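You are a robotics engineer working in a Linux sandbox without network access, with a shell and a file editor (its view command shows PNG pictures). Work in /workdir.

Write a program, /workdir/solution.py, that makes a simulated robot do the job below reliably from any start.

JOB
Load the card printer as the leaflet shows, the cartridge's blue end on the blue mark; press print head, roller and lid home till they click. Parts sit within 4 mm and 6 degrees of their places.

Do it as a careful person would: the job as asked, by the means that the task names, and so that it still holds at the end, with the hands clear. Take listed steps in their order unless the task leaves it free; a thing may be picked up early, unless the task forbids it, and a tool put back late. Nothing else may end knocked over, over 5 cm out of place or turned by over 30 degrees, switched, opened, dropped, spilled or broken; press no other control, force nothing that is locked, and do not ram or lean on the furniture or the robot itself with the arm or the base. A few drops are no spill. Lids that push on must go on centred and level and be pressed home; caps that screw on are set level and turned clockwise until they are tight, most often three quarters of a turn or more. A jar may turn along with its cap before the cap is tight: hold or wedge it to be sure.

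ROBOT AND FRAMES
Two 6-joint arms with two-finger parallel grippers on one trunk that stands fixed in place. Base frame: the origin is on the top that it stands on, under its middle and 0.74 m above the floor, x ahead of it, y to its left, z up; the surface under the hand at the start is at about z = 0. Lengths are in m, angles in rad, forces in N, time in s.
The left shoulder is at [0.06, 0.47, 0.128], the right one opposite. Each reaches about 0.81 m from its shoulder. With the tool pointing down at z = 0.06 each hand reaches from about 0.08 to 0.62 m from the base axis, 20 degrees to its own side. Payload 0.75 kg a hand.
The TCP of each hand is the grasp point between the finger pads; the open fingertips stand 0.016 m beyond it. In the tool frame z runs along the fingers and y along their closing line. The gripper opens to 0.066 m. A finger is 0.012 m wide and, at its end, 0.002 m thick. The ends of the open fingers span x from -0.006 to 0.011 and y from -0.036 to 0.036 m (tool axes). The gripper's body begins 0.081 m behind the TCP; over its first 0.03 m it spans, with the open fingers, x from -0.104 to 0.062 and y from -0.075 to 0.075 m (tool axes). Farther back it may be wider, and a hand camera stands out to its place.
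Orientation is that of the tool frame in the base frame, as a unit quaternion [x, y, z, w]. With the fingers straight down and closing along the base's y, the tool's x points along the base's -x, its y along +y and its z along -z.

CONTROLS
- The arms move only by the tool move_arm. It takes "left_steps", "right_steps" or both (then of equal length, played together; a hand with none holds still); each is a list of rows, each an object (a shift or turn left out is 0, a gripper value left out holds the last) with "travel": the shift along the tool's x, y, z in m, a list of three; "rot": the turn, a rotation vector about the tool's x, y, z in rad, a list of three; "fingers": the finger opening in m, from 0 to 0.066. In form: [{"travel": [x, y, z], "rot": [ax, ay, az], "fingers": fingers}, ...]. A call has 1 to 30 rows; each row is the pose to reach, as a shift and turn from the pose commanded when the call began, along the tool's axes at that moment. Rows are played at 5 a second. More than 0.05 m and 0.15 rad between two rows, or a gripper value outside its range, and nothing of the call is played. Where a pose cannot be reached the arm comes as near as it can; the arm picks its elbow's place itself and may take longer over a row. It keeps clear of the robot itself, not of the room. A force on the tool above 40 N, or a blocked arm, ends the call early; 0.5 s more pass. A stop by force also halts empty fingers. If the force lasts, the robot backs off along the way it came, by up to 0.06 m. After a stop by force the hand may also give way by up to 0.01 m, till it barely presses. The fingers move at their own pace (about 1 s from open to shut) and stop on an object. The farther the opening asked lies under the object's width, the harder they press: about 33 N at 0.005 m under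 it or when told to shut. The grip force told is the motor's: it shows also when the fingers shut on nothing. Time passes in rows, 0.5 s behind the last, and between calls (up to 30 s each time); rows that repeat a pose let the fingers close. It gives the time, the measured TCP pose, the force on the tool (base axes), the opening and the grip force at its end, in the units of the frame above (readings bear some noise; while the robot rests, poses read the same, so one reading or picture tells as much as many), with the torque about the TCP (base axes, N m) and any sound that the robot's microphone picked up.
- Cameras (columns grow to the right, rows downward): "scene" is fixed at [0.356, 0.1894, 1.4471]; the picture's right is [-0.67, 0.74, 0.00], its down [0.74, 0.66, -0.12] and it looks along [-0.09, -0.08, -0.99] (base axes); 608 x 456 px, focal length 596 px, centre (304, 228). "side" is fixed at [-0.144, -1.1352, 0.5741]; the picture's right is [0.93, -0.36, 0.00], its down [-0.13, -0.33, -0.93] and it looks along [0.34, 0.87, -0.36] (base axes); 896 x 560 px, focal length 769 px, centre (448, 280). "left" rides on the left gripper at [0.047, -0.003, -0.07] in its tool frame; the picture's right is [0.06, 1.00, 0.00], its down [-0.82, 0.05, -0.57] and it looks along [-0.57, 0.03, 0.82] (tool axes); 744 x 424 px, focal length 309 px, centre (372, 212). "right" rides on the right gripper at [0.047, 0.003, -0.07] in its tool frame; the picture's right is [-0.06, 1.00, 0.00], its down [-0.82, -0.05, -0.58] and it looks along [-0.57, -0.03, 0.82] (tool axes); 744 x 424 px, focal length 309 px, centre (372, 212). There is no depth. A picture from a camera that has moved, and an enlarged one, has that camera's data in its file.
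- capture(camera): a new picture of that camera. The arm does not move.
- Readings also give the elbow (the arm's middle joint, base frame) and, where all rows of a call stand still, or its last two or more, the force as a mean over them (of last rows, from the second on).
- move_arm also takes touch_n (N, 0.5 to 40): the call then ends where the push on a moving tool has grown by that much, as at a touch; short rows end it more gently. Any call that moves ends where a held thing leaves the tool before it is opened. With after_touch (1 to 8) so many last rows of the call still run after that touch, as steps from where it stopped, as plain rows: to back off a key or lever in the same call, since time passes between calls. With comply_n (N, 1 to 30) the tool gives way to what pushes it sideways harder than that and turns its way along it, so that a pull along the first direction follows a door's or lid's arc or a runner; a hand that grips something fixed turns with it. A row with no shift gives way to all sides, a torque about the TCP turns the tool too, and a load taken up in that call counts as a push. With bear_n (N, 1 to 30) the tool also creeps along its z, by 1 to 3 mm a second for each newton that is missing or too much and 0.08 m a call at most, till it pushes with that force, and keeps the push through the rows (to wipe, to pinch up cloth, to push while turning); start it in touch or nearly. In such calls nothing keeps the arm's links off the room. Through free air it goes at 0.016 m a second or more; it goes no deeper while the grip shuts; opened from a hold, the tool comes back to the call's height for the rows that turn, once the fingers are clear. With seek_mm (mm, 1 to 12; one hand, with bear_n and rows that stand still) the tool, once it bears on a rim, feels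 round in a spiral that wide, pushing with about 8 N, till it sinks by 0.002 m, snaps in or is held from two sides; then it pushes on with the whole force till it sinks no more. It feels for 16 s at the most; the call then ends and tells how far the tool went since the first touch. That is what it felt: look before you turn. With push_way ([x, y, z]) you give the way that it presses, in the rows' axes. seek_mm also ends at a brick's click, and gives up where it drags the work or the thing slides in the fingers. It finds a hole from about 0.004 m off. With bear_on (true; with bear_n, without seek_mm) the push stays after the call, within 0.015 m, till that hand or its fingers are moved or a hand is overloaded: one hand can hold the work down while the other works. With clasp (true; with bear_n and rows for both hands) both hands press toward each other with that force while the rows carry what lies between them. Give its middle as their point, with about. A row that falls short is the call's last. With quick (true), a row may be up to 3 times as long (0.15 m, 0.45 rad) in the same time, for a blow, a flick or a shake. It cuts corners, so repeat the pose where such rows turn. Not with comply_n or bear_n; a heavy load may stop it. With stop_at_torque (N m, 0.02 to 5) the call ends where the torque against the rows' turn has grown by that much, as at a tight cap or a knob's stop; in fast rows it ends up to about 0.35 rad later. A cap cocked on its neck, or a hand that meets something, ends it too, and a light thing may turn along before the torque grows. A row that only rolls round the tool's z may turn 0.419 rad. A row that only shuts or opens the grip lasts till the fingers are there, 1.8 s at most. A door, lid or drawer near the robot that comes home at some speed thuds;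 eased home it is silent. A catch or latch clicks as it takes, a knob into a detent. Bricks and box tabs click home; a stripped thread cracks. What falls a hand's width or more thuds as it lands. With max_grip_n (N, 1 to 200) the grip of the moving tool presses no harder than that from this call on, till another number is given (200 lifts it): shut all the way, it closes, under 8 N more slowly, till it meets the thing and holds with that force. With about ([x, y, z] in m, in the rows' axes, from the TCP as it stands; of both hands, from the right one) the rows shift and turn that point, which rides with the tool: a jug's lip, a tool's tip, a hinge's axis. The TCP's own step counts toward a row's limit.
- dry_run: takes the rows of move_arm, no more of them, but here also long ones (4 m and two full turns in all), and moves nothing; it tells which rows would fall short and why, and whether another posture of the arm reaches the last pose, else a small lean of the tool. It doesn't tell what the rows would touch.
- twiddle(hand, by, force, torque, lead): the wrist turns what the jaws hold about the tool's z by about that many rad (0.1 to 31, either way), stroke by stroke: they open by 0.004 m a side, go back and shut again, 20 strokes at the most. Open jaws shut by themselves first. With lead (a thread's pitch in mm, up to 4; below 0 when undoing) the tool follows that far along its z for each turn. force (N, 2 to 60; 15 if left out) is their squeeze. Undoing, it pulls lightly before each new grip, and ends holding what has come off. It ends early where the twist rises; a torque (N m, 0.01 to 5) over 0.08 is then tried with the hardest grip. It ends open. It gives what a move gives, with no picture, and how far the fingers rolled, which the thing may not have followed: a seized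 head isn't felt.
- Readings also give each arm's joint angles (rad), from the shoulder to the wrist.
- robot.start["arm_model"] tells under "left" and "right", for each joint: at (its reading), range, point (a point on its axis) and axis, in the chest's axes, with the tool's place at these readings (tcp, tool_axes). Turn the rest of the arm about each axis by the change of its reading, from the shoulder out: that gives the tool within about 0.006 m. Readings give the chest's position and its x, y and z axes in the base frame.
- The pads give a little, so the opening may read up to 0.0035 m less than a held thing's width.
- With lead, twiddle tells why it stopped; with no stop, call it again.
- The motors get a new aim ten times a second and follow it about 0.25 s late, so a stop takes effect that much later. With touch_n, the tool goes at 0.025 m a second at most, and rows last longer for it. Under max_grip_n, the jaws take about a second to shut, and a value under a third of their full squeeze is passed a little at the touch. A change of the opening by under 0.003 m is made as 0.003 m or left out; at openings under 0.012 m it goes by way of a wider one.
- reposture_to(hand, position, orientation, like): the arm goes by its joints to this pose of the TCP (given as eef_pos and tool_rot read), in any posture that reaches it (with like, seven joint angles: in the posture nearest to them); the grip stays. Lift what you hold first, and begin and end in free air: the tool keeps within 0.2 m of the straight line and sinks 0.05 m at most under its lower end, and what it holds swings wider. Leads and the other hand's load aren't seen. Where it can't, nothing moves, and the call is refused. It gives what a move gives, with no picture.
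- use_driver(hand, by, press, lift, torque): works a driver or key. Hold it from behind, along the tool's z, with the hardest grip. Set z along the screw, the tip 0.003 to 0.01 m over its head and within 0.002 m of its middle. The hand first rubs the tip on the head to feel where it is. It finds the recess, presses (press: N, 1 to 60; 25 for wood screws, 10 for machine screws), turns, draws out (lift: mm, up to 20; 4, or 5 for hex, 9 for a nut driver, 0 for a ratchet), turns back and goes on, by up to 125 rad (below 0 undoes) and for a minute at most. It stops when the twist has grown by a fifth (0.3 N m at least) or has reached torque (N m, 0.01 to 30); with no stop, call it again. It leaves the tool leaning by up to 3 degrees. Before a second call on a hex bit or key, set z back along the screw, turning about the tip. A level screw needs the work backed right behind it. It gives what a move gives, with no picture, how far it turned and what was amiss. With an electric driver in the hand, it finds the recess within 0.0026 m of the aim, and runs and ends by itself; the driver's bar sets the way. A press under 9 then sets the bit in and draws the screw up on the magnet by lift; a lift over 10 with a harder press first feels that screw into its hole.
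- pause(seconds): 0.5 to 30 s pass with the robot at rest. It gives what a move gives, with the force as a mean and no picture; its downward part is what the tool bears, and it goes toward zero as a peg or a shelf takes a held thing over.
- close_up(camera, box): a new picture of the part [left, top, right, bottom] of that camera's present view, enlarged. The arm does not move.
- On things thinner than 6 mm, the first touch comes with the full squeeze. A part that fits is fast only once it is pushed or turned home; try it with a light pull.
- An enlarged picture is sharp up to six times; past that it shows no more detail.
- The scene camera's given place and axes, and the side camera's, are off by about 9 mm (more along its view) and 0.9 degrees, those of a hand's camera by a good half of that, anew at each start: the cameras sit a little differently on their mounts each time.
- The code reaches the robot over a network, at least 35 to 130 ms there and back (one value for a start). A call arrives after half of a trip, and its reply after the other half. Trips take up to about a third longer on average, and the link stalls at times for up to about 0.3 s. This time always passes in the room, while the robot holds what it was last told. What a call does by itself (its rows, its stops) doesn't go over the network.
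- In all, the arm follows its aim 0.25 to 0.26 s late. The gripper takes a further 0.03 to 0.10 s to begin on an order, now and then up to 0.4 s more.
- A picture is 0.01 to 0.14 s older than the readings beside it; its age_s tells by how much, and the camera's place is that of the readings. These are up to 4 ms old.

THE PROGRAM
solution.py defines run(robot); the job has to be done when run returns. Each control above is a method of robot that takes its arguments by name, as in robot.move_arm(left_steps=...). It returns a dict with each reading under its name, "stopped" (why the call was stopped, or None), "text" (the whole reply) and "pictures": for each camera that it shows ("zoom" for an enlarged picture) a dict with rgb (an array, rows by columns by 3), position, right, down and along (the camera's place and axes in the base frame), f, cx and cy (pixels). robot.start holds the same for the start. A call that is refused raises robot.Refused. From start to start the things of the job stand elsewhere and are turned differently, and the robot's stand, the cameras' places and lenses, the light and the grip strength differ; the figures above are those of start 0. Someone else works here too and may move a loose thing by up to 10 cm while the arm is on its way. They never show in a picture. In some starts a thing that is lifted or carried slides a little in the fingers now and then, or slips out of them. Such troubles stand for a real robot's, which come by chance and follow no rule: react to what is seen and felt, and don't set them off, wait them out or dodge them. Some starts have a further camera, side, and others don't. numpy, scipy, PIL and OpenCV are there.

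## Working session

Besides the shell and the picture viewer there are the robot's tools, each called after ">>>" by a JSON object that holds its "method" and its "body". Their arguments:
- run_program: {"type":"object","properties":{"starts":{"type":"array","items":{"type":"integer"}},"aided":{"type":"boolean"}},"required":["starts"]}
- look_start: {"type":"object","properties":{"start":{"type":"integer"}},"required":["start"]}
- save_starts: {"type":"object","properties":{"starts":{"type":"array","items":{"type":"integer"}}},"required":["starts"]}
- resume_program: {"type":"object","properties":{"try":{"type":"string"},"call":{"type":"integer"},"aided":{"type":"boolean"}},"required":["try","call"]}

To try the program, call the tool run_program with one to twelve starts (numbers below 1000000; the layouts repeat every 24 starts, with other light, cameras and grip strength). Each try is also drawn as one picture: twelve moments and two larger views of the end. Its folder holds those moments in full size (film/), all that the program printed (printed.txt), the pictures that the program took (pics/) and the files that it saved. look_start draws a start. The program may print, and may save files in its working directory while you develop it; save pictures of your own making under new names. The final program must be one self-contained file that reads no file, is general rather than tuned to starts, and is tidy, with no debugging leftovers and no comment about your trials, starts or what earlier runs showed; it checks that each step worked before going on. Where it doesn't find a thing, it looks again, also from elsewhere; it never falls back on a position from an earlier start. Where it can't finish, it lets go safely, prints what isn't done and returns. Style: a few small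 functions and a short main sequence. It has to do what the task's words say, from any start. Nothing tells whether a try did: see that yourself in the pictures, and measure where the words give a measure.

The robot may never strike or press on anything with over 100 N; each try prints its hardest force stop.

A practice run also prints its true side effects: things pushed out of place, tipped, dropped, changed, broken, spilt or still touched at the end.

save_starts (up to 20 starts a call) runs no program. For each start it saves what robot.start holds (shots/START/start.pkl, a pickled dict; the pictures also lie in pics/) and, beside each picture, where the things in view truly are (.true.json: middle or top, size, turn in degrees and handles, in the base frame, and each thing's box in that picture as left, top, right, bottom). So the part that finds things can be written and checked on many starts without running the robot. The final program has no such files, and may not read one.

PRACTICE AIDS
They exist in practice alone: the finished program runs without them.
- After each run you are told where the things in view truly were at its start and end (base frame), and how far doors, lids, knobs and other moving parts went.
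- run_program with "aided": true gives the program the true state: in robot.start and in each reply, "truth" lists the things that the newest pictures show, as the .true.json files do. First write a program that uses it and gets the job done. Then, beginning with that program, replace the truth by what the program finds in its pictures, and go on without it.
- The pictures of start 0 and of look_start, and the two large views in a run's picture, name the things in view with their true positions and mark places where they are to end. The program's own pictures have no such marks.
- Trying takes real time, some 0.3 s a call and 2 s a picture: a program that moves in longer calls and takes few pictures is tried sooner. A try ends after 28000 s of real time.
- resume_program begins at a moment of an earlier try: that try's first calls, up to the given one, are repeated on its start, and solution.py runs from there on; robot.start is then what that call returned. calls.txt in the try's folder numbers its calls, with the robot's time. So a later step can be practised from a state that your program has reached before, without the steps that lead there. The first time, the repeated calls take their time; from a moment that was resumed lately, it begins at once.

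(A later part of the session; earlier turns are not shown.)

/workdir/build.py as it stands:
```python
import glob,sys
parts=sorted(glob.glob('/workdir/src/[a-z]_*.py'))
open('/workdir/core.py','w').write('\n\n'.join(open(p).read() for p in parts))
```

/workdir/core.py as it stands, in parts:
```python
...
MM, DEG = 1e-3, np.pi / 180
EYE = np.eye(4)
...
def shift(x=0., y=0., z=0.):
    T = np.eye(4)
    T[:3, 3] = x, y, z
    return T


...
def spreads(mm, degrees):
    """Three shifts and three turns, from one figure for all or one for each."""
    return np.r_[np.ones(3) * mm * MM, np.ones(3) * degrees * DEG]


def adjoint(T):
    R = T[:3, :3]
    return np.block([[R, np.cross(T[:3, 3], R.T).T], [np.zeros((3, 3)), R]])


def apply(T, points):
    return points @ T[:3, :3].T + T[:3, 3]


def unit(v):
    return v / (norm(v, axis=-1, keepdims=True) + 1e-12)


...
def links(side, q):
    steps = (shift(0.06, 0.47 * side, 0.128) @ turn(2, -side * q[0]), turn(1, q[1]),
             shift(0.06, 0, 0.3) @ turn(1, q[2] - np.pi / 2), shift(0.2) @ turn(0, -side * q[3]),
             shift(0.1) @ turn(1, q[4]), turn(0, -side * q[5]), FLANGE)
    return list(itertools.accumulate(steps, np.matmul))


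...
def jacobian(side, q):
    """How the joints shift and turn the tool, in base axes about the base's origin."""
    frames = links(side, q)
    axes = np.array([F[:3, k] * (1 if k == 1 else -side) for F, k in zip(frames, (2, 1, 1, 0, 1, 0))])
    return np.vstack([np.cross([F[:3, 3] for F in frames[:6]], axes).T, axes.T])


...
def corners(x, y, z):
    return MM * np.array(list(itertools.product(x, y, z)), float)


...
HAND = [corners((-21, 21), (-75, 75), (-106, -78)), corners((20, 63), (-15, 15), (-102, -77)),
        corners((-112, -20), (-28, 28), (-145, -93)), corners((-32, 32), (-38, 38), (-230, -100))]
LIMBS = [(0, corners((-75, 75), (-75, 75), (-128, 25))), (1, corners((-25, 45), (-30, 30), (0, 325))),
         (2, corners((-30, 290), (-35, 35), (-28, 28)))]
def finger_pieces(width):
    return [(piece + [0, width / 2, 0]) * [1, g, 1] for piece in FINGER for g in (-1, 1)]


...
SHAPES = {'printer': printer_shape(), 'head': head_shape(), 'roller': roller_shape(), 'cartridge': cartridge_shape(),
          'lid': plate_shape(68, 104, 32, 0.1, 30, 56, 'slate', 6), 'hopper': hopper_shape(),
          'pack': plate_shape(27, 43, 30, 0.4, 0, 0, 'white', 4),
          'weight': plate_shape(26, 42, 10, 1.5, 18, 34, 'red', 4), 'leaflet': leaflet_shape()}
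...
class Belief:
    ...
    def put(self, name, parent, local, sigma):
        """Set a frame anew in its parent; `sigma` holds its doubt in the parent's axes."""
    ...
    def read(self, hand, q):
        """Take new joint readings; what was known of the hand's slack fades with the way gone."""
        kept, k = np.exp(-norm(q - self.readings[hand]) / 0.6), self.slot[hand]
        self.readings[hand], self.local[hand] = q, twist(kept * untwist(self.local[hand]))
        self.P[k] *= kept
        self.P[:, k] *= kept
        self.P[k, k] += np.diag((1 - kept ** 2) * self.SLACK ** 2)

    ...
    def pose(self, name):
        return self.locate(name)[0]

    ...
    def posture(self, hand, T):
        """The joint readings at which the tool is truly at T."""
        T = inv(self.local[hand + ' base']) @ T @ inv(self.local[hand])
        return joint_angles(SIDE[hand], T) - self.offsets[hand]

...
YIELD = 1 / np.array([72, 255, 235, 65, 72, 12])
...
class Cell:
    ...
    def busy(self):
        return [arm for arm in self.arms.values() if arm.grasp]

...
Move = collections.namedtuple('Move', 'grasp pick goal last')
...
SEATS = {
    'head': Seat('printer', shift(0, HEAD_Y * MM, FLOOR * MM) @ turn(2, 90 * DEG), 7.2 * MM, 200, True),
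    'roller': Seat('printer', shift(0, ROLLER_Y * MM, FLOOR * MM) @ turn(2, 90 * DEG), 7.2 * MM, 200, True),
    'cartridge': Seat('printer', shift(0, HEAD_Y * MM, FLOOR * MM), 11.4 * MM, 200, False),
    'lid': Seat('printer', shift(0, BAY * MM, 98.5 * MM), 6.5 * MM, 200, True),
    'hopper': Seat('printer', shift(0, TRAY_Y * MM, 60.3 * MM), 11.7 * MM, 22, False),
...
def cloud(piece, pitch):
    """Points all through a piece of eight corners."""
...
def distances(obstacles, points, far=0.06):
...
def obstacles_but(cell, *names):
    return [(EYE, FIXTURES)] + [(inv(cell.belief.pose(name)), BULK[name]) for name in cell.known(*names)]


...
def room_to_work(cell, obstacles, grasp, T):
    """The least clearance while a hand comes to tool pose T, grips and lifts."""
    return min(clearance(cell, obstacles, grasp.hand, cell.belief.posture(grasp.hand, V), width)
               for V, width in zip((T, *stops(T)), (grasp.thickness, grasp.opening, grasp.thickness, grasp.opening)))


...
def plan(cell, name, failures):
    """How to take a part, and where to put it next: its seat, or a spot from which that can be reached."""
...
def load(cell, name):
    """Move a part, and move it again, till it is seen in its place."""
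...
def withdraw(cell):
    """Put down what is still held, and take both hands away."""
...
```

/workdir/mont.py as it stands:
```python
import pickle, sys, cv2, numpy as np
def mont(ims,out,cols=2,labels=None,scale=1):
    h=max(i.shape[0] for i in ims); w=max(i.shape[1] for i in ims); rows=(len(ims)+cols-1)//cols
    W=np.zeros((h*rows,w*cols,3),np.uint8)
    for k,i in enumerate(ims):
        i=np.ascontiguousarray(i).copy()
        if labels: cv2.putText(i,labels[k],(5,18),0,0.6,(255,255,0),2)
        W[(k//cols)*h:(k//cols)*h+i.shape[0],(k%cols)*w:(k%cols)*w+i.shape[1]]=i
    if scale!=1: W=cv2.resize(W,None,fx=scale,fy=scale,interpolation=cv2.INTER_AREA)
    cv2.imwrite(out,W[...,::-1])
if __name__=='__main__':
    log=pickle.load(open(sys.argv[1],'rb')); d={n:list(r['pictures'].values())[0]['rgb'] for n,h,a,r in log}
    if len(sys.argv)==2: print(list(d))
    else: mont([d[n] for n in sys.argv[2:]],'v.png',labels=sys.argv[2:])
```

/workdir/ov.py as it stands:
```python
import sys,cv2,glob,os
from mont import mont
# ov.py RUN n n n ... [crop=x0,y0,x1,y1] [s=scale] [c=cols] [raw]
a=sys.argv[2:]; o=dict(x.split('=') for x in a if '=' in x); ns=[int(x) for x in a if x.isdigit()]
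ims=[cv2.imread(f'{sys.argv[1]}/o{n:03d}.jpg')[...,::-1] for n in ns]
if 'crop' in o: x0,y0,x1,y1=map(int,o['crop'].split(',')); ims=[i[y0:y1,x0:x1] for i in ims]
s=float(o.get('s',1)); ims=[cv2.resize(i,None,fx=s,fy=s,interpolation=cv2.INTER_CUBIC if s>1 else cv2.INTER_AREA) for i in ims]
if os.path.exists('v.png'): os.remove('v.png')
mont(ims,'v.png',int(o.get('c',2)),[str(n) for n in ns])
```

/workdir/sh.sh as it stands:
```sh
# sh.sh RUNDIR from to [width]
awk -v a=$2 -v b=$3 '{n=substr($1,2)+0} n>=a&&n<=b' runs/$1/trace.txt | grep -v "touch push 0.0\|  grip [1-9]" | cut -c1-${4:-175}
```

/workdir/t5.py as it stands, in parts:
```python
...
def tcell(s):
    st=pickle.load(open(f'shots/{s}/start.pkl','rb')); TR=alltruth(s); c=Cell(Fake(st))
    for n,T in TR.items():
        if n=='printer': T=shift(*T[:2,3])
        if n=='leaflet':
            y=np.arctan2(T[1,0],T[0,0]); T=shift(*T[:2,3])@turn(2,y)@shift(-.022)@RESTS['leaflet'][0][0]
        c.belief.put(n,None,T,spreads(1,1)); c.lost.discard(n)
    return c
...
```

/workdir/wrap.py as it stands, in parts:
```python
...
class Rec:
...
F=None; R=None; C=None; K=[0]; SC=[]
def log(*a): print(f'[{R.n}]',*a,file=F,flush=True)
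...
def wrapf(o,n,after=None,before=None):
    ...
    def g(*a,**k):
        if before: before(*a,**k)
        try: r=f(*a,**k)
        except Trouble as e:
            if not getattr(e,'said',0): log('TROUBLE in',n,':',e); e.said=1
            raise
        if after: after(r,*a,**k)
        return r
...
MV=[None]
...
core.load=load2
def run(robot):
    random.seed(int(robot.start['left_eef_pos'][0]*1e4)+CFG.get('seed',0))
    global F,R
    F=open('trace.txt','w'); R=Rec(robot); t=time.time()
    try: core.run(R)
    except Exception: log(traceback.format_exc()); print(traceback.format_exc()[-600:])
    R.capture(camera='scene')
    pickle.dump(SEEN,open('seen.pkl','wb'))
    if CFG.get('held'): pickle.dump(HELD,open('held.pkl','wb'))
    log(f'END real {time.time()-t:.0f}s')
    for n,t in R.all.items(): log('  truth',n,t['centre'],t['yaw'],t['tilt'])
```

>>> {"method": "run_program", "body": {"starts": [30,31,32,33,34,35], "aided": true}}

```text
start 30: the program ran to its end; ended at 850 s after 358 calls; force stops 0; side effects: none; picture: runs/022_start30/film.png
truly, at the start (base frame, m): ribbon cartridge middle [0.406, 0.221, 0.031], turned -82.0 degrees; card hopper middle [0.16, -0.06, 0.028], turned -50.0 degrees; blank card pack middle [0.335, 0.377, 0.015], turned -159.0 degrees; card weight middle [0.267, 0.206, 0.017], turned -17.0 degrees; print head middle [0.137, 0.202, 0.012], turned -127.0 degrees; cleaning roller middle [0.177, 0.107, 0.01], turned -179.0 degrees; printer lid middle [0.33, -0.398, 0.028], turned -120.0 degrees; card printer middle [0.355, -0.065, 0.053], turned -90.0 degrees; card printer leaflet middle [0.569, -0.119, 0.133], turned -91.0 degrees
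truly, at the end (base frame, m): ribbon cartridge middle [0.355, 0.02, 0.091], turned -90.0 degrees; card hopper middle [0.172, -0.116, 0.031], turned 29.0 degrees; blank card pack middle [0.335, 0.377, 0.015], turned -159.0 degrees; card weight middle [0.267, 0.206, 0.017], turned -17.0 degrees; print head middle [0.355, 0.02, 0.075], turned 90.0 degrees; cleaning roller middle [0.163, -0.1, 0.033], turned -155.0 degrees; printer lid middle [0.355, 0.0, 0.126], turned 90.0 degrees
HOPELESS nowhere to be seen: roller
HOPELESS no hand can move the hopper
HOPELESS no hand can move the pack
HOPELESS no hand can move the weight

start 31: the program ran to its end; ended at 1004 s after 499 calls; force stops 6, the hardest at 49 N; side effects: prn weight was dropped, not set down; prn cards was dropped, not set down; picture: runs/022_start31/film.png
truly, at the start (base frame, m): ribbon cartridge middle [0.338, 0.322, 0.031], turned -126.0 degrees; card hopper middle [0.179, -0.153, 0.028], turned 123.0 degrees; blank card pack middle [0.517, 0.387, 0.015], turned -23.0 degrees; card weight middle [0.107, 0.169, 0.017], turned 167.0 degrees; print head middle [0.269, 0.514, 0.012], turned -159.0 degrees; cleaning roller middle [0.155, 0.336, 0.01], turned -171.0 degrees; printer lid middle [0.417, -0.329, 0.028], turned 8.0 degrees; card printer middle [0.355, 0.035, 0.053], turned -90.0 degrees; card printer leaflet middle [0.569, 0.05, 0.133], turned -97.0 degrees
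truly, at the end (base frame, m): ribbon cartridge middle [0.355, 0.12, 0.091], turned -90.0 degrees; card hopper middle [0.355, -0.077, 0.088], turned 90.0 degrees; blank card pack middle [0.354, -0.076, 0.079], turned 90.0 degrees; card weight middle [0.353, -0.078, 0.111], turned 90.0 degrees; print head middle [0.355, 0.12, 0.075], turned 90.0 degrees; cleaning roller middle [0.156, 0.339, 0.01], turned -171.0 degrees; printer lid middle [0.355, 0.1, 0.126], turned -90.0 degrees
HOPELESS no hand can move the roller

start 32: the program ran to its end; ended at 1706 s after 751 calls; force stops 0; side effects: prn hopper was dropped, not set down; prn weight was dropped, not set down; picture: runs/022_start32/film.png
truly, at the start (base frame, m): ribbon cartridge middle [0.384, 0.211, 0.031], turned -18.0 degrees; card hopper middle [0.169, -0.117, 0.028], turned 91.0 degrees; blank card pack middle [0.195, 0.195, 0.015], turned -59.0 degrees; card weight middle [0.4, 0.332, 0.017], turned 16.0 degrees; print head middle [0.486, -0.078, 0.012], turned -20.0 degrees; cleaning roller middle [0.153, 0.047, 0.01], turned 15.0 degrees; printer lid middle [0.398, -0.387, 0.028], turned 169.0 degrees; card printer middle [0.355, -0.065, 0.053], turned -90.0 degrees; card printer leaflet middle [0.625, -0.045, 0.133], turned -90.0 degrees
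truly, at the end (base frame, m): ribbon cartridge middle [0.355, 0.02, 0.091], turned -90.0 degrees; card hopper middle [0.219, -0.328, 0.031], turned -162.0 degrees; blank card pack middle [0.195, 0.195, 0.015], turned -59.0 degrees; card weight middle [0.126, -0.312, 0.025], turned -21.0 degrees; print head middle [0.355, 0.02, 0.075], turned 90.0 degrees; cleaning roller middle [0.355, -0.068, 0.082], turned -90.0 degrees; printer lid middle [0.355, 0.0, 0.126], turned 90.0 degrees
HOPELESS nowhere to be seen: hopper
HOPELESS no hand can move the pack
HOPELESS nowhere to be seen: weight

start 33: the program ran to its end; ended at 1562 s after 781 calls; force stops 0; side effects: prn cards was dropped, not set down; prn hopper was dropped, not set down; prn weight was dropped, not set down; picture: runs/022_start33/film.png
truly, at the start (base frame, m): ribbon cartridge middle [0.404, 0.28, 0.031], turned -17.0 degrees; card hopper middle [0.185, -0.198, 0.028], turned 76.0 degrees; blank card pack middle [0.139, 0.201, 0.015], turned 75.0 degrees; card weight middle [0.402, 0.414, 0.017], turned -37.0 degrees; print head middle [0.238, 0.116, 0.012], turned -160.0 degrees; cleaning roller middle [0.147, 0.319, 0.01], turned 113.0 degrees; printer lid middle [0.428, -0.375, 0.028], turned -36.0 degrees; card printer middle [0.355, -0.015, 0.053], turned -90.0 degrees; card printer leaflet middle [0.606, 0.015, 0.133], turned -90.0 degrees
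truly, at the end (base frame, m): ribbon cartridge middle [0.355, 0.07, 0.091], turned -90.0 degrees; card hopper middle [0.355, -0.126, 0.088], turned -90.0 degrees; blank card pack middle [0.24, -0.006, 0.015], turned 88.0 degrees; card weight middle [0.354, -0.125, 0.081], turned -90.0 degrees; print head middle [0.355, 0.07, 0.075], turned -90.0 degrees; cleaning roller middle [0.355, -0.018, 0.082], turned 90.0 degrees; printer lid middle [0.355, 0.05, 0.126], turned 90.0 degrees
HOPELESS no hand can move the pack

start 34: the program ran to its end; ended at 1262 s after 552 calls; force stops 3, the hardest at 50 N; side effects: none; picture: runs/022_start34/film.png
truly, at the start (base frame, m): ribbon cartridge middle [0.169, 0.242, 0.031], turned 6.0 degrees; card hopper middle [0.179, -0.085, 0.028], turned 5.0 degrees; blank card pack middle [0.218, 0.473, 0.015], turned 116.0 degrees; card weight middle [0.391, 0.292, 0.017], turned 180.0 degrees; print head middle [0.532, 0.316, 0.012], turned 167.0 degrees; cleaning roller middle [0.311, 0.388, 0.01], turned -93.0 degrees; printer lid middle [0.459, -0.331, 0.028], turned 166.0 degrees; card printer middle [0.355, 0.035, 0.053], turned -90.0 degrees
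truly, at the end (base frame, m): ribbon cartridge middle [0.121, -0.031, 0.06], turned -122.0 degrees; card hopper middle [0.356, -0.076, 0.088], turned -90.0 degrees; blank card pack middle [0.356, -0.077, 0.079], turned 90.0 degrees; card weight middle [0.166, -0.084, 0.015], turned -146.0 degrees; print head middle [0.355, 0.12, 0.075], turned -90.0 degrees; cleaning roller middle [0.355, 0.032, 0.082], turned -90.0 degrees; printer lid middle [0.459, -0.331, 0.028], turned 166.0 degrees
HOPELESS nowhere to be seen: cartridge
HOPELESS no hand can move the lid
HOPELESS nowhere to be seen: weight

start 35: the program ran to its end; ended at 830 s after 422 calls; force stops 0; side effects: none; picture: runs/022_start35/film.png
truly, at the start (base frame, m): ribbon cartridge middle [0.446, 0.216, 0.031], turned 89.0 degrees; card hopper middle [0.224, -0.337, 0.028], turned -95.0 degrees; blank card pack middle [0.373, 0.412, 0.015], turned -174.0 degrees; card weight middle [0.29, 0.269, 0.017], turned 3.0 degrees; print head middle [0.603, 0.336, 0.012], turned 178.0 degrees; cleaning roller middle [0.215, 0.156, 0.01], turned -16.0 degrees; printer lid middle [0.542, -0.419, 0.028], turned -11.0 degrees; card printer middle [0.355, -0.065, 0.053], turned -90.0 degrees; card printer leaflet middle [0.621, -0.068, 0.133], turned -89.0 degrees
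truly, at the end (base frame, m): ribbon cartridge middle [0.355, 0.021, 0.091], turned -90.0 degrees; card hopper middle [0.355, -0.176, 0.088], turned 90.0 degrees; blank card pack middle [0.354, -0.176, 0.079], turned 90.0 degrees; card weight middle [0.355, -0.177, 0.111], turned 90.0 degrees; print head middle [0.355, 0.02, 0.075], turned 90.0 degrees; cleaning roller middle [0.355, -0.068, 0.082], turned -90.0 degrees; printer lid middle [0.355, 0.0, 0.126], turned 90.0 degrees
```

```bash
cd /workdir; for s in 30 31 32 33 34 35; do echo "== $s"; grep "INJECT\|  fell\|HOPELESS\|SEATED\|TROUBLE" runs/022_start$s/trace.txt | grep -v "injected" | cut -c1-170 | awk '!/SEATED/{print} /SEATED/{printf "%s %s\n",$2,$3}'; done
```

```text
== 30
[67] INJECT head 6/32 (0.118 0.482 0.096)
[72]   fell head thought (0.458 0.411 0.012) true ([0.454, 0.489, 0.015], -99.0, 0) printer (0.355 -0.064)
SEATED head
[155] INJECT roller 26/43 (-0.081 0.041 0.199)
[160]   fell roller thought (0.290 -0.027 0.104) true ([0.187, -0.051, 0.012], 54.0, 90) printer (0.355 -0.063)
[183] TROUBLE in follow : the right arm was stopped: stopped in row 4 (right hand): the held thing left the tool; the commanded pose is now the measured one
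[185]   fell roller thought (0.170 -0.032 0.054) true ([0.168, -0.073, 0.026], 105.0, 33) printer (0.355 -0.063)
[235] HOPELESS nowhere to be seen: roller
SEATED cartridge
SEATED lid
[320] INJECT hopper 7/21 (-0.189 -0.016 0.202)
[325]   fell hopper thought (0.219 -0.091 0.054) true ([0.172, -0.116, 0.031], 29.0, 90) printer (0.359 -0.063)
[357] HOPELESS no hand can move the hopper
[357] HOPELESS no hand can move the pack
[357] HOPELESS no hand can move the weight
== 31
SEATED head
[118] TROUBLE in follow : the left arm was stopped: stopped in row 7 (left hand): the force on the tool passed its limit at 47 N (the readings are from after the stop); t
[132] TROUBLE in follow : the left arm was stopped: stopped in row 7 (left hand): the force on the tool passed its limit at 46 N (the readings are from after the stop); t
[145] TROUBLE in follow : the left arm was stopped: stopped in row 7 (left hand): the force on the tool passed its limit at 47 N (the readings are from after the stop); t
[158] TROUBLE in follow : the left arm was stopped: stopped in row 7 (left hand): the force on the tool passed its limit at 46 N (the readings are from after the stop); t
[172] TROUBLE in follow : the left arm was stopped: stopped in row 8 (left hand): the force on the tool passed its limit at 49 N (the readings are from after the stop); t
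[185] TROUBLE in follow : the left arm was stopped: stopped in row 7 (left hand): the force on the tool passed its limit at 43 N (the readings are from after the stop); t
[191] HOPELESS no hand can move the roller
SEATED cartridge
SEATED lid
SEATED hopper
[360] INJECT pack 35/51 (-0.053 -0.085 0.159)
[365]   fell pack thought (0.315 -0.046 0.110) true ([0.167, -0.054, 0.015], -96.0, 180) printer (0.357 0.039)
SEATED pack
[416] INJECT weight 14/42 (-0.241 0.137 0.272)
[421]   fell weight thought (0.120 0.177 0.000) true ([0.114, 0.172, 0.017], -168.0, 0) printer (0.357 0.039)
[460] TROUBLE in pick_up : the fingers do not get round the weight
SEATED weight
== 32
SEATED head
[111] TROUBLE in pick_up : the roller has gone
[159] INJECT roller 23/39 (-0.085 0.054 0.144)
[164]   fell roller thought (0.292 -0.020 0.103) true ([0.15, 0.019, 0.01], 90.0, 90) printer (0.361 -0.066)
SEATED roller
SEATED cartridge
SEATED lid
[337] INJECT hopper 10/19 (-0.079 -0.072 0.200)
[342]   fell hopper thought (0.336 -0.159 0.066) true ([0.21, -0.324, 0.031], -163.0, 90) printer (0.361 -0.066)
[363] TROUBLE in pick_up : the fingers missed the hopper
[383] TROUBLE in pick_up : the fingers missed the hopper
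[399] TROUBLE in pick_up : the fingers missed the hopper
[419] TROUBLE in pick_up : the fingers missed the hopper
[444] TROUBLE in pick_up : the fingers missed the hopper
[464] TROUBLE in pick_up : the fingers missed the hopper
[491] TROUBLE in pick_up : the hopper has gone
[525] TROUBLE in reach_for : the hopper is not where it was seen
[542] TROUBLE in pick_up : the hopper has gone
[559] TROUBLE in pick_up : the fingers missed the hopper
[621] HOPELESS nowhere to be seen: hopper
[621] HOPELESS no hand can move the pack
[662] INJECT weight 12/20 (-0.062 -0.058 0.161)
[667]   fell weight thought (0.327 -0.155 0.101) true ([0.129, -0.314, 0.025], -21.0, 134) printer (0.359 -0.064)
[697] TROUBLE in pick_up : the weight has gone
[749] HOPELESS nowhere to be seen: weight
== 33
SEATED head
[126] INJECT roller 3/22 (-0.144 0.299 0.087)
[131]   fell roller thought (0.248 0.277 0.010) true ([0.181, 0.316, 0.01], 84.0, 90) printer (0.351 -0.016)
SEATED roller
[237] INJECT cartridge 15/25 (0.030 0.159 0.131)
[242]   fell cartridge thought (0.375 0.113 0.104) true ([0.389, 0.152, 0.133], -64.0, 10) printer (0.351 -0.016)
SEATED cartridge
SEATED lid
[327] INJECT hopper 30/50 (-0.017 -0.130 0.200)
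[332]   fell hopper thought (0.343 -0.143 0.071) true ([0.22, -0.145, 0.028], -107.0, 0) printer (0.351 -0.021)
SEATED hopper
[416] INJECT pack 7/17 (-0.126 -0.003 0.162)
[421]   fell pack thought (0.271 -0.055 0.129) true ([0.229, -0.021, 0.015], 87.0, 0) printer (0.352 -0.022)
[438] TROUBLE in pick_up : the fingers missed the pack
[453] TROUBLE in pick_up : the fingers do not get round the pack
[468] TROUBLE in pick_up : the fingers do not get round the pack
[476] HOPELESS no hand can move the pack
[515] INJECT weight 10/24 (-0.133 -0.010 0.158)
[520]   fell weight thought (0.245 -0.048 0.060) true ([0.221, -0.025, 0.047], -50.0, 0) printer (0.352 -0.022)
[567] TROUBLE in pick_up : the fingers missed the weight
[584] TROUBLE in pick_up : the fingers missed the weight
[620] TROUBLE in pick_up : the weight has gone
[637] TROUBLE in follow : the right arm was stopped: stopped in row 3 (right hand): the held thing left the tool; the commanded pose is now the measured one
[639]   fell weight thought (0.347 -0.129 0.065) true ([0.353, -0.126, 0.081], -90.0, 0) printer (0.352 -0.022)
[683] TROUBLE in pick_up : the fingers missed the weight
[729] TROUBLE in pick_up : the fingers missed the weight
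[744] TROUBLE in pick_up : the fingers missed the weight
SEATED weight
== 34
[39] INJECT head 10/12 (0.186 0.326 0.076)
[44]   fell head thought (0.530 0.361 0.012) true ([0.538, 0.377, 0.012], 120.0, 90) printer (0.344 0.034)
SEATED head
[145] INJECT roller 9/28 (0.074 0.357 0.154)
[150]   fell roller thought (0.432 0.346 0.000) true ([0.412, 0.357, 0.01], -94.0, 90) printer (0.344 0.034)
SEATED roller
[248] INJECT cartridge 17/29 (-0.077 0.120 0.143)
[253]   fell cartridge thought (0.289 0.142 0.104) true ([0.112, 0.007, 0.06], -88.0, 90) printer (0.345 0.034)
[301] HOPELESS nowhere to be seen: cartridge
[301] HOPELESS no hand can move the lid
SEATED hopper
SEATED pack
[398] TROUBLE in follow : the left arm was stopped: stopped in row 2 (left hand): the force on the tool passed its limit at 50 N (the readings are from after the stop); t
[402] TROUBLE in follow : the left arm was stopped: stopped in row 6 (left hand): the force on the tool passed its limit at 46 N (the readings are from after the stop); t
[406] TROUBLE in follow : the left arm was stopped: stopped in row 6 (left hand): the force on the tool passed its limit at 44 N (the readings are from after the stop); t
[430] TROUBLE in pick_up : the fingers do not get round the weight
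[448] TROUBLE in pick_up : the fingers do not get round the weight
[470] INJECT weight 22/34 (-0.049 -0.066 0.157)
[475]   fell weight thought (0.308 -0.043 0.110) true ([0.177, -0.11, 0.015], -147.0, 129) printer (0.347 0.034)
[498] TROUBLE in pick_up : the fingers missed the weight
[550] HOPELESS nowhere to be seen: weight
== 35
SEATED head
SEATED roller
SEATED cartridge
SEATED lid
[250] TROUBLE in pick_up : the hopper has gone
SEATED hopper
SEATED pack
[379] INJECT weight 9/40 (-0.158 0.047 0.157)
[384]   fell weight thought (0.214 -0.026 0.000) true ([0.197, -0.019, 0.017], -140.0, 0) printer (0.356 -0.063)
SEATED weight
```

```bash
cd /workdir && sh sh.sh 022_start31 105 135 260; grep PLAN runs/022_start31/trace.txt | grep roller; sh sh.sh 022_start34 392 412 200
```

```text
[105]   touch push 8 lag (0.3 -0.4 1.0 -0.2 -0.1 -0.1) F (2 -2 15)
[106]   TEXT  ['heard: snap']
[106]   touch push 14 lag (0.0 -0.2 0.1 0.0 0.0 -0.1) F (0 1 17)
[106]   press -> True off (0.0 -0.2 -0.7 0.0 0.0 -0.1)
[106] LET_GO
[110]  look26 left pri61/1 hea68/1 car66/0 hop42/0 wei85/1 
[110] SEATED head t=215.0
[110] PLAN roller left 28 SKEW lean 16>10 (0.18 0.34) > (0.41 0.48) t=215.0
[114]  look27 left rol77/2 car68/1 wei77/3  err (-1 -4 0) tilt 90/90
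[114] PICK_UP
[117]  look28 left rol73/2 
[118]   TEXT stopped in row 7 (left hand): the force on the tool passed its limit at 47 N (the readings are  []
[118] TROUBLE in follow : the left arm was stopped: stopped in row 7 (left hand): the force on the tool passed its limit at 47 N (the readings are from after the stop); the commanded pose is now the measured one
[118] RECOVER
[124]  look29 scene pri50/0 hea44/0 car74/0 lid70/0 hop64/0 pac72/0 wei80/0 lea76/1 ?rol71 ?rol72 rol71/0 
[124] PLAN roller left 28 SKEW lean 16>10 (0.18 0.34) > (0.41 0.48) t=243.3
[128]  look30 left rol68/1 wei83/4  err (-1 -5 -0) tilt 90/90
[128] PICK_UP
[131]  look31 left rol68/1 
[132]   TEXT stopped in row 7 (left hand): the force on the tool passed its limit at 46 N (the readings are  []
[132] TROUBLE in follow : the left arm was stopped: stopped in row 7 (left hand): the force on the tool passed its limit at 46 N (the readings are from after the stop); the commanded pose is now the measured one
[132] RECOVER
[110] PLAN roller left 28 SKEW lean 16>10 (0.18 0.34) > (0.41 0.48) t=215.0
[124] PLAN roller left 28 SKEW lean 16>10 (0.18 0.34) > (0.41 0.48) t=243.3
[138] PLAN roller left 28 SKEW lean 16>10 (0.18 0.34) > (0.41 0.48) t=281.4
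[150] PLAN roller left 28 SKEW lean 16>10 (0.18 0.35) > (0.41 0.48) t=304.2
[164] PLAN roller left 28 SKEW lean 16>10 (0.18 0.35) > (0.41 0.48) t=340.4
[177] PLAN roller left 28 SKEW lean 16>10 (0.18 0.35) > (0.41 0.48) t=365.1
[392]   settle (-0.1 -1.2 -0.8 -0.0 0.0 0.1) 1 calls
[394]   grip 0 -> 35.4 33.5N
[395] SET_DOWN
[396]  look103 left H:wei67/2  inhand (0.6 -0.1 -2.1 0.1 -0.4 0.1) ERR (7 1 0) tilt 0/0
[398]   TEXT stopped in row 2 (left hand): the force on the tool passed its limit at 50 N (the readings are  []
[398] TROUBLE in follow : the left arm was stopped: stopped in row 2 (left hand): the force on the tool passed its limit at 50 N (the readings are from after the stop); the commanded pose is now the m
[398] RECOVER
[400] SET_DOWN
[401]  look104 left H:wei52/6 pri54/3 hea69/2 rol61/1 lid68/1 hop46/6  inhand (1.5 -0.1 -1.0 0.4 -0.6 -1.2) ERR (8 2 3) tilt 10/4
[402]   TEXT stopped in row 6 (left hand): the force on the tool passed its limit at 46 N (the readings are  []
[402] TROUBLE in follow : the left arm was stopped: stopped in row 6 (left hand): the force on the tool passed its limit at 46 N (the readings are from after the stop); the commanded pose is now the m
[402] RECOVER
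[404] SET_DOWN
[405]  look105 left H:wei54/6 pri54/2 hea70/2 rol67/1 lid69/1  inhand (1.6 -0.3 -1.1 0.6 -1.2 -0.9) ERR (8 2 2) tilt 10/5
[406]   TEXT stopped in row 6 (left hand): the force on the tool passed its limit at 44 N (the readings are  []
[406] TROUBLE in follow : the left arm was stopped: stopped in row 6 (left hand): the force on the tool passed its limit at 44 N (the readings are from after the stop); the commanded pose is now the m
[406] RECOVER
[408] SET_DOWN
[409]  look106 left H:wei67/4 pri52/2 hea68/0 rol67/1 lid68/1  inhand (1.1 -0.2 1.5 0.5 -0.1 0.1) ERR (8 3 3) tilt 6/4
[410]   MOVED cartridge 27 mm
[411]  look107 left H:wei54/0 pri53/7  inhand (-4.0 0.0 -3.2 -0.1 -1.0 0.1) ERR (6 4 -2) tilt 22/1
```

```bash
cd /workdir && python3 ov.py runs/022_start31 27 28 29 31 c=2 s=0.9; ls runs/022_start31/film
```

```text
00_0s.png
01_49s.png
02_93s.png
03_170s.png
04_240s.png
05_337s.png
06_424s.png
07_617s.png
08_728s.png
09_835s.png
10_913s.png
11_1004s.png
```

View /workdir/v.png

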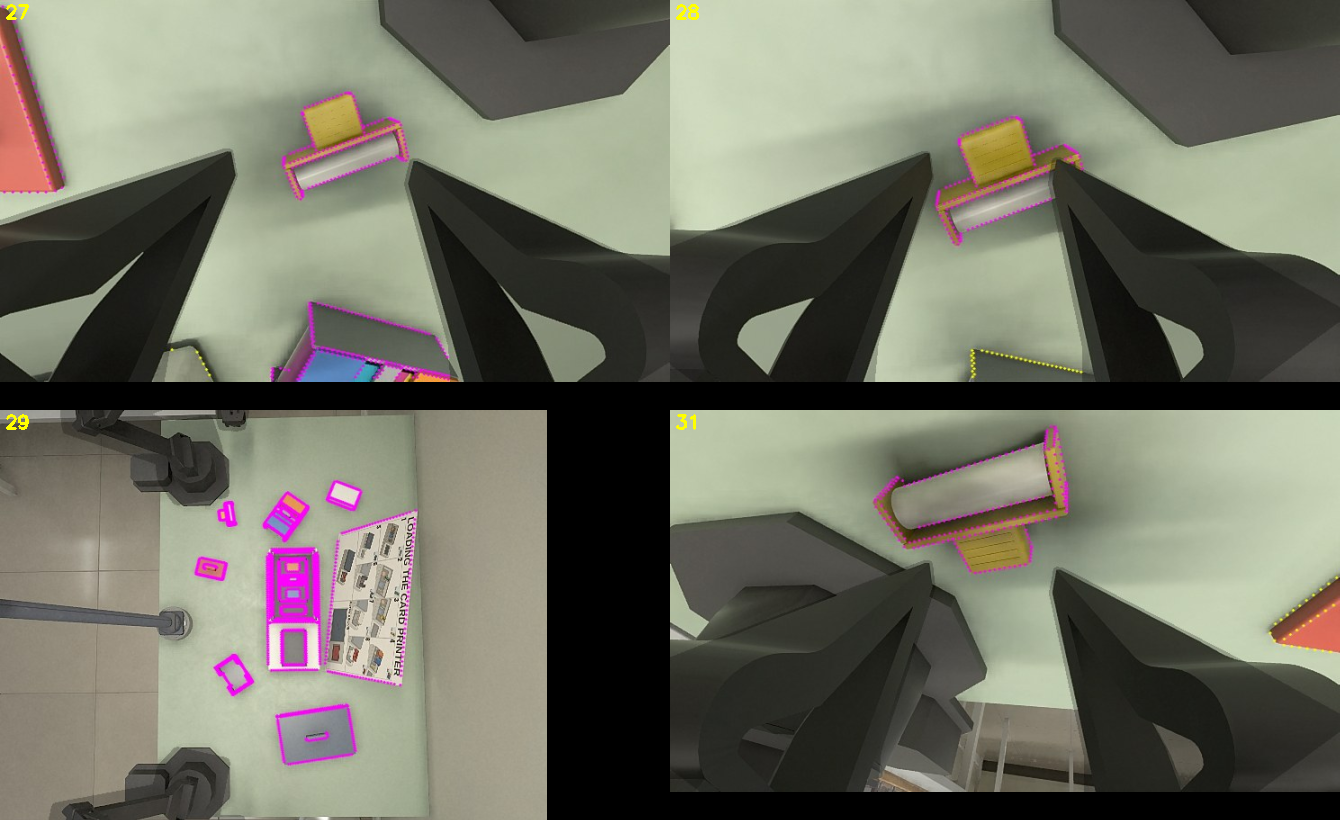

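```bash
cd /workdir && python3 - <<'EOF'
s=open('wrap.py').read()
s=s.replace("def run(robot):",'''def dump(cell,name):
    r=cell.robot; cell.robot=None; first=cell.__dict__.pop('first',None); tb=cell.tables; cell.tables=dict(tb)
    for a in cell.arms.values(): a.robot=None; a.reply={k:v for k,v in getattr(a,'reply',{}).items() if k!='pictures'}
    sc=r.start['pictures']['scene']
    pickle.dump((cell,name,{**sc,'rgb':np.zeros(sc['rgb'].shape,bool)[...,:1]},R.all),open(f'state_{R.n}.pkl','wb'))
    cell.robot=r; cell.tables=tb
    for a in cell.arms.values(): a.robot=r
    log('STATE')
wrapf(core,'reach_for',None,lambda cell,name,f:dump(cell,name))
wrapf(core,'recover',None,lambda cell,arm:dump(cell,arm.grasp.part))
def restore(path,robot=None):
    cell,name,sc,truths=pickle.load(open(path,'rb')); cell.robot=robot; cell.tables=collections.defaultdict(lambda:np.array([136.,148,122]),cell.tables)
    for a in cell.arms.values(): a.robot=robot
    if robot: robot.start={**robot.start,'pictures':{'scene':sc}}; robot.all={**truths,**robot.all}
    return cell,name
def resumed():
    global C
    cell,name=restore('/workdir/runs/%s/state_%d.pkl'%tuple(CFG['resume']),R); C=cell; R.n=CFG['resume'][1]
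    MV[0]=next((Move(a.grasp,a.grasp.tool,EYE,False) for a in cell.busy()),0)
    if CFG.get('probe'): return __import__(CFG['probe']).probe(cell,R,log)
    for n in list(SEATS)[list(SEATS).index(name):][:CFG.get('parts',1)]: core.load(cell,n)
    core.withdraw(cell)
def run(robot):''')
s=s.replace("    try: core.run(R)","    try: resumed() if CFG.get('resume') else core.run(R)")
open('wrap.py','w').write(s)
EOF
cat > p1.py <<'EOF'
from t5 import *
c=tcell(7)
D=pickle.load(open('runs/022_start31/seen.pkl','rb')); d=[d for d in D if d['name']=='roller'][0]
for n,T in d['poses'].items(): c.belief.put(n,None,T,spreads(1,1))
fails=[]
for i in range(3):
    m=plan(c,'roller',fails); T=c.belief.pose('roller')@m.pick; g=m.grasp; q=c.belief.posture(g.hand,T); F=links(1,q)
    print(g.hand,q,'tips z',min(apply(T,p)[:,2].min() for p in finger_pieces(g.opening))*1e3,'room',room_to_work(c,obstacles_but(c,'roller'),g,T))
    for k,p in enumerate(HAND):
        P=apply(T,cloud(p,.005)); r=np.hypot(P[:,0]-.06,P[:,1]-.47); j=r.argmin()
        print('  piece',k,'min r',r[j]*1e3//1,'at z',P[j,2]*1e3//1,[distances([(inv(F[i]),pp[None,[0,-1]])],P,.2).min()*1e3//1 for i,pp in LIMBS[:2]])
    J=jacobian(1,q); J=adjoint(shift(*-T[:3,3]))@J; print('  force per Nm',np.linalg.inv(J.T)[:3].round(1).tolist()); print('  stiffness N/mm',1/np.diag(J@np.diag(YIELD)@J.T)[:3]/1e3)
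    fails.append((g,1))
EOF
python3 p1.py
```

```text
left [ 0.94 -0.17  2.56  0.06  1.02  0.69] tips z 4.568778615145513 room 0.646026152669274
  piece 0 min r 123.0 at z 113.0 [np.float64(42.0), np.float64(68.0)]
  piece 1 min r 131.0 at z 114.0 [np.float64(51.0), np.float64(77.0)]
  piece 2 min r 183.0 at z 112.0 [np.float64(106.0), np.float64(131.0)]
  piece 3 min r 139.0 at z 132.0 [np.float64(64.0), np.float64(93.0)]
  force per Nm [[-3.8, 1.9, -1.9, -1.2, 0.2, -3.0], [-2.8, -2.6, 2.7, -0.8, 0.0, -2.2], [0.0, -3.4, -1.4, -0.2, 4.7, 0.3]]
  stiffness N/mm [1.01 0.91 4.13]
left [ 0.96 -0.2   2.57  0.07  1.03 -2.43] tips z 4.56877861514551 room 0.4788391855444566
  piece 0 min r 117.0 at z 115.0 [np.float64(37.0), np.float64(62.0)]
  piece 1 min r 181.0 at z 96.0 [np.float64(105.0), np.float64(125.0)]
  piece 2 min r 103.0 at z 144.0 [np.float64(8.0), np.float64(40.0)]
  piece 3 min r 134.0 at z 133.0 [np.float64(59.0), np.float64(88.0)]
  force per Nm [[-3.9, 1.9, -1.9, -1.2, 0.2, -3.2], [-2.7, -2.7, 2.7, -0.8, 0.1, -2.2], [0.0, -3.4, -1.4, -0.2, 4.8, 0.4]]
  stiffness N/mm [1.03 0.91 4.19]
left [ 0.94 -0.17  2.56  0.06  1.02  0.69] tips z 4.568778615145513 room 0.646026152669274
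  piece 0 min r 123.0 at z 113.0 [np.float64(42.0), np.float64(68.0)]
  piece 1 min r 131.0 at z 114.0 [np.float64(51.0), np.float64(77.0)]
  piece 2 min r 183.0 at z 112.0 [np.float64(106.0), np.float64(131.0)]
  piece 3 min r 139.0 at z 132.0 [np.float64(64.0), np.float64(93.0)]
  force per Nm [[-3.8, 1.9, -1.9, -1.2, 0.2, -3.0], [-2.8, -2.6, 2.7, -0.8, 0.0, -2.2], [0.0, -3.4, -1.4, -0.2, 4.7, 0.3]]
  stiffness N/mm [1.01 0.91 4.13]
```

```bash
cd /workdir && cat > p2.py <<'EOF'
from dev import *
from scipy.spatial import ConvexHull
for n in SEATS:
    B=SHAPES[n].boxes*1e3; P=np.vstack([corners(*b.T)*1e3 for b in B]); V=np.prod(B[:,1]-B[:,0],1); com=V@B.mean(1)/V.sum()
    H=ConvexHull(P); E=np.unique(H.equations.round(4),axis=0); out=[]
    for e in E:
        if e[0]<-1e-6 or e[1]<-1e-6: continue
        h=-(e[:3]@com+e[3]); F=P[abs(P@e[:3]+e[3])<.02]; u=unit(np.cross(e[:3],[.3,.5,.8])); w=np.cross(e[:3],u)
        h2=ConvexHull(np.c_[(F-com)@u,(F-com)@w]); m=-h2.equations[:,2].max()
        if m>-4: out.append(f'{"y" if e[0]>0 else "x" if e[1]>0 else ""}{"x" if e[0]>0 and e[1]>0 else ""}{np.arccos(-e[2])/DEG:.0f}(h{h:.0f} m{m:.1f})')
    print(n,com.round(1),' '.join(out))
EOF
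python3 p2.py; grep -h "truth" runs/022_start3[0-4]/trace.txt | awk '$NF>5' | cut -c1-80
```

```text
head [0.  0.  9.5] 0(h10 m12.0) 180(h19 m6.0) x133(h24 m4.7) x90(h30 m-0.5) y107(h11 m3.9) y90(h12 m-0.5)
roller [ 0.  -0.  17.6] 0(h18 m10.0) 180(h26 m6.0) x131(h28 m7.4) x90(h33 m4.2) y100(h11 m-2.3) y90(h10 m4.2)
cartridge [ 0.   0.  25.5] 0(h25 m38.0) 180(h37 m6.0) x158(h36 m8.1) x90(h60 m12.5) y135(h38 m13.8) y90(h38 m15.5)
lid [ 0.   0.  16.5] 0(h17 m68.0) 180(h39 m6.0) x90(h104 m15.5) y159(h39 m8.6) y90(h68 m15.5)
hopper [-0.   0.  17.6] 0(h18 m31.0) 180(h38 m31.0) x90(h47 m17.6) y90(h31 m17.6)
pack [ 0.  0. 15.] 0(h15 m27.0) 180(h15 m27.0) x90(h43 m15.0) y90(h27 m15.0)
weight [0.  0.  8.3] 0(h8 m26.0) 180(h26 m6.0) x135(h31 m5.5) x90(h42 m1.7) y130(h21 m15.3) y90(h26 m1.7)
[358]   truth hopper [0.172, -0.116, 0.031] 29.0 90
[358]   truth roller [0.163, -0.1, 0.033] -155.0 90
[499]   truth pack [0.354, -0.076, 0.079] 90.0 180
[499]   truth roller [0.156, 0.339, 0.01] -171.0 90
[751]   truth hopper [0.219, -0.328, 0.031] -162.0 90
[751]   truth weight [0.126, -0.312, 0.025] -21.0 134
[552]   truth cartridge [0.121, -0.031, 0.06] -122.0 90
[552]   truth weight [0.166, -0.084, 0.015] -146.0 129
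```

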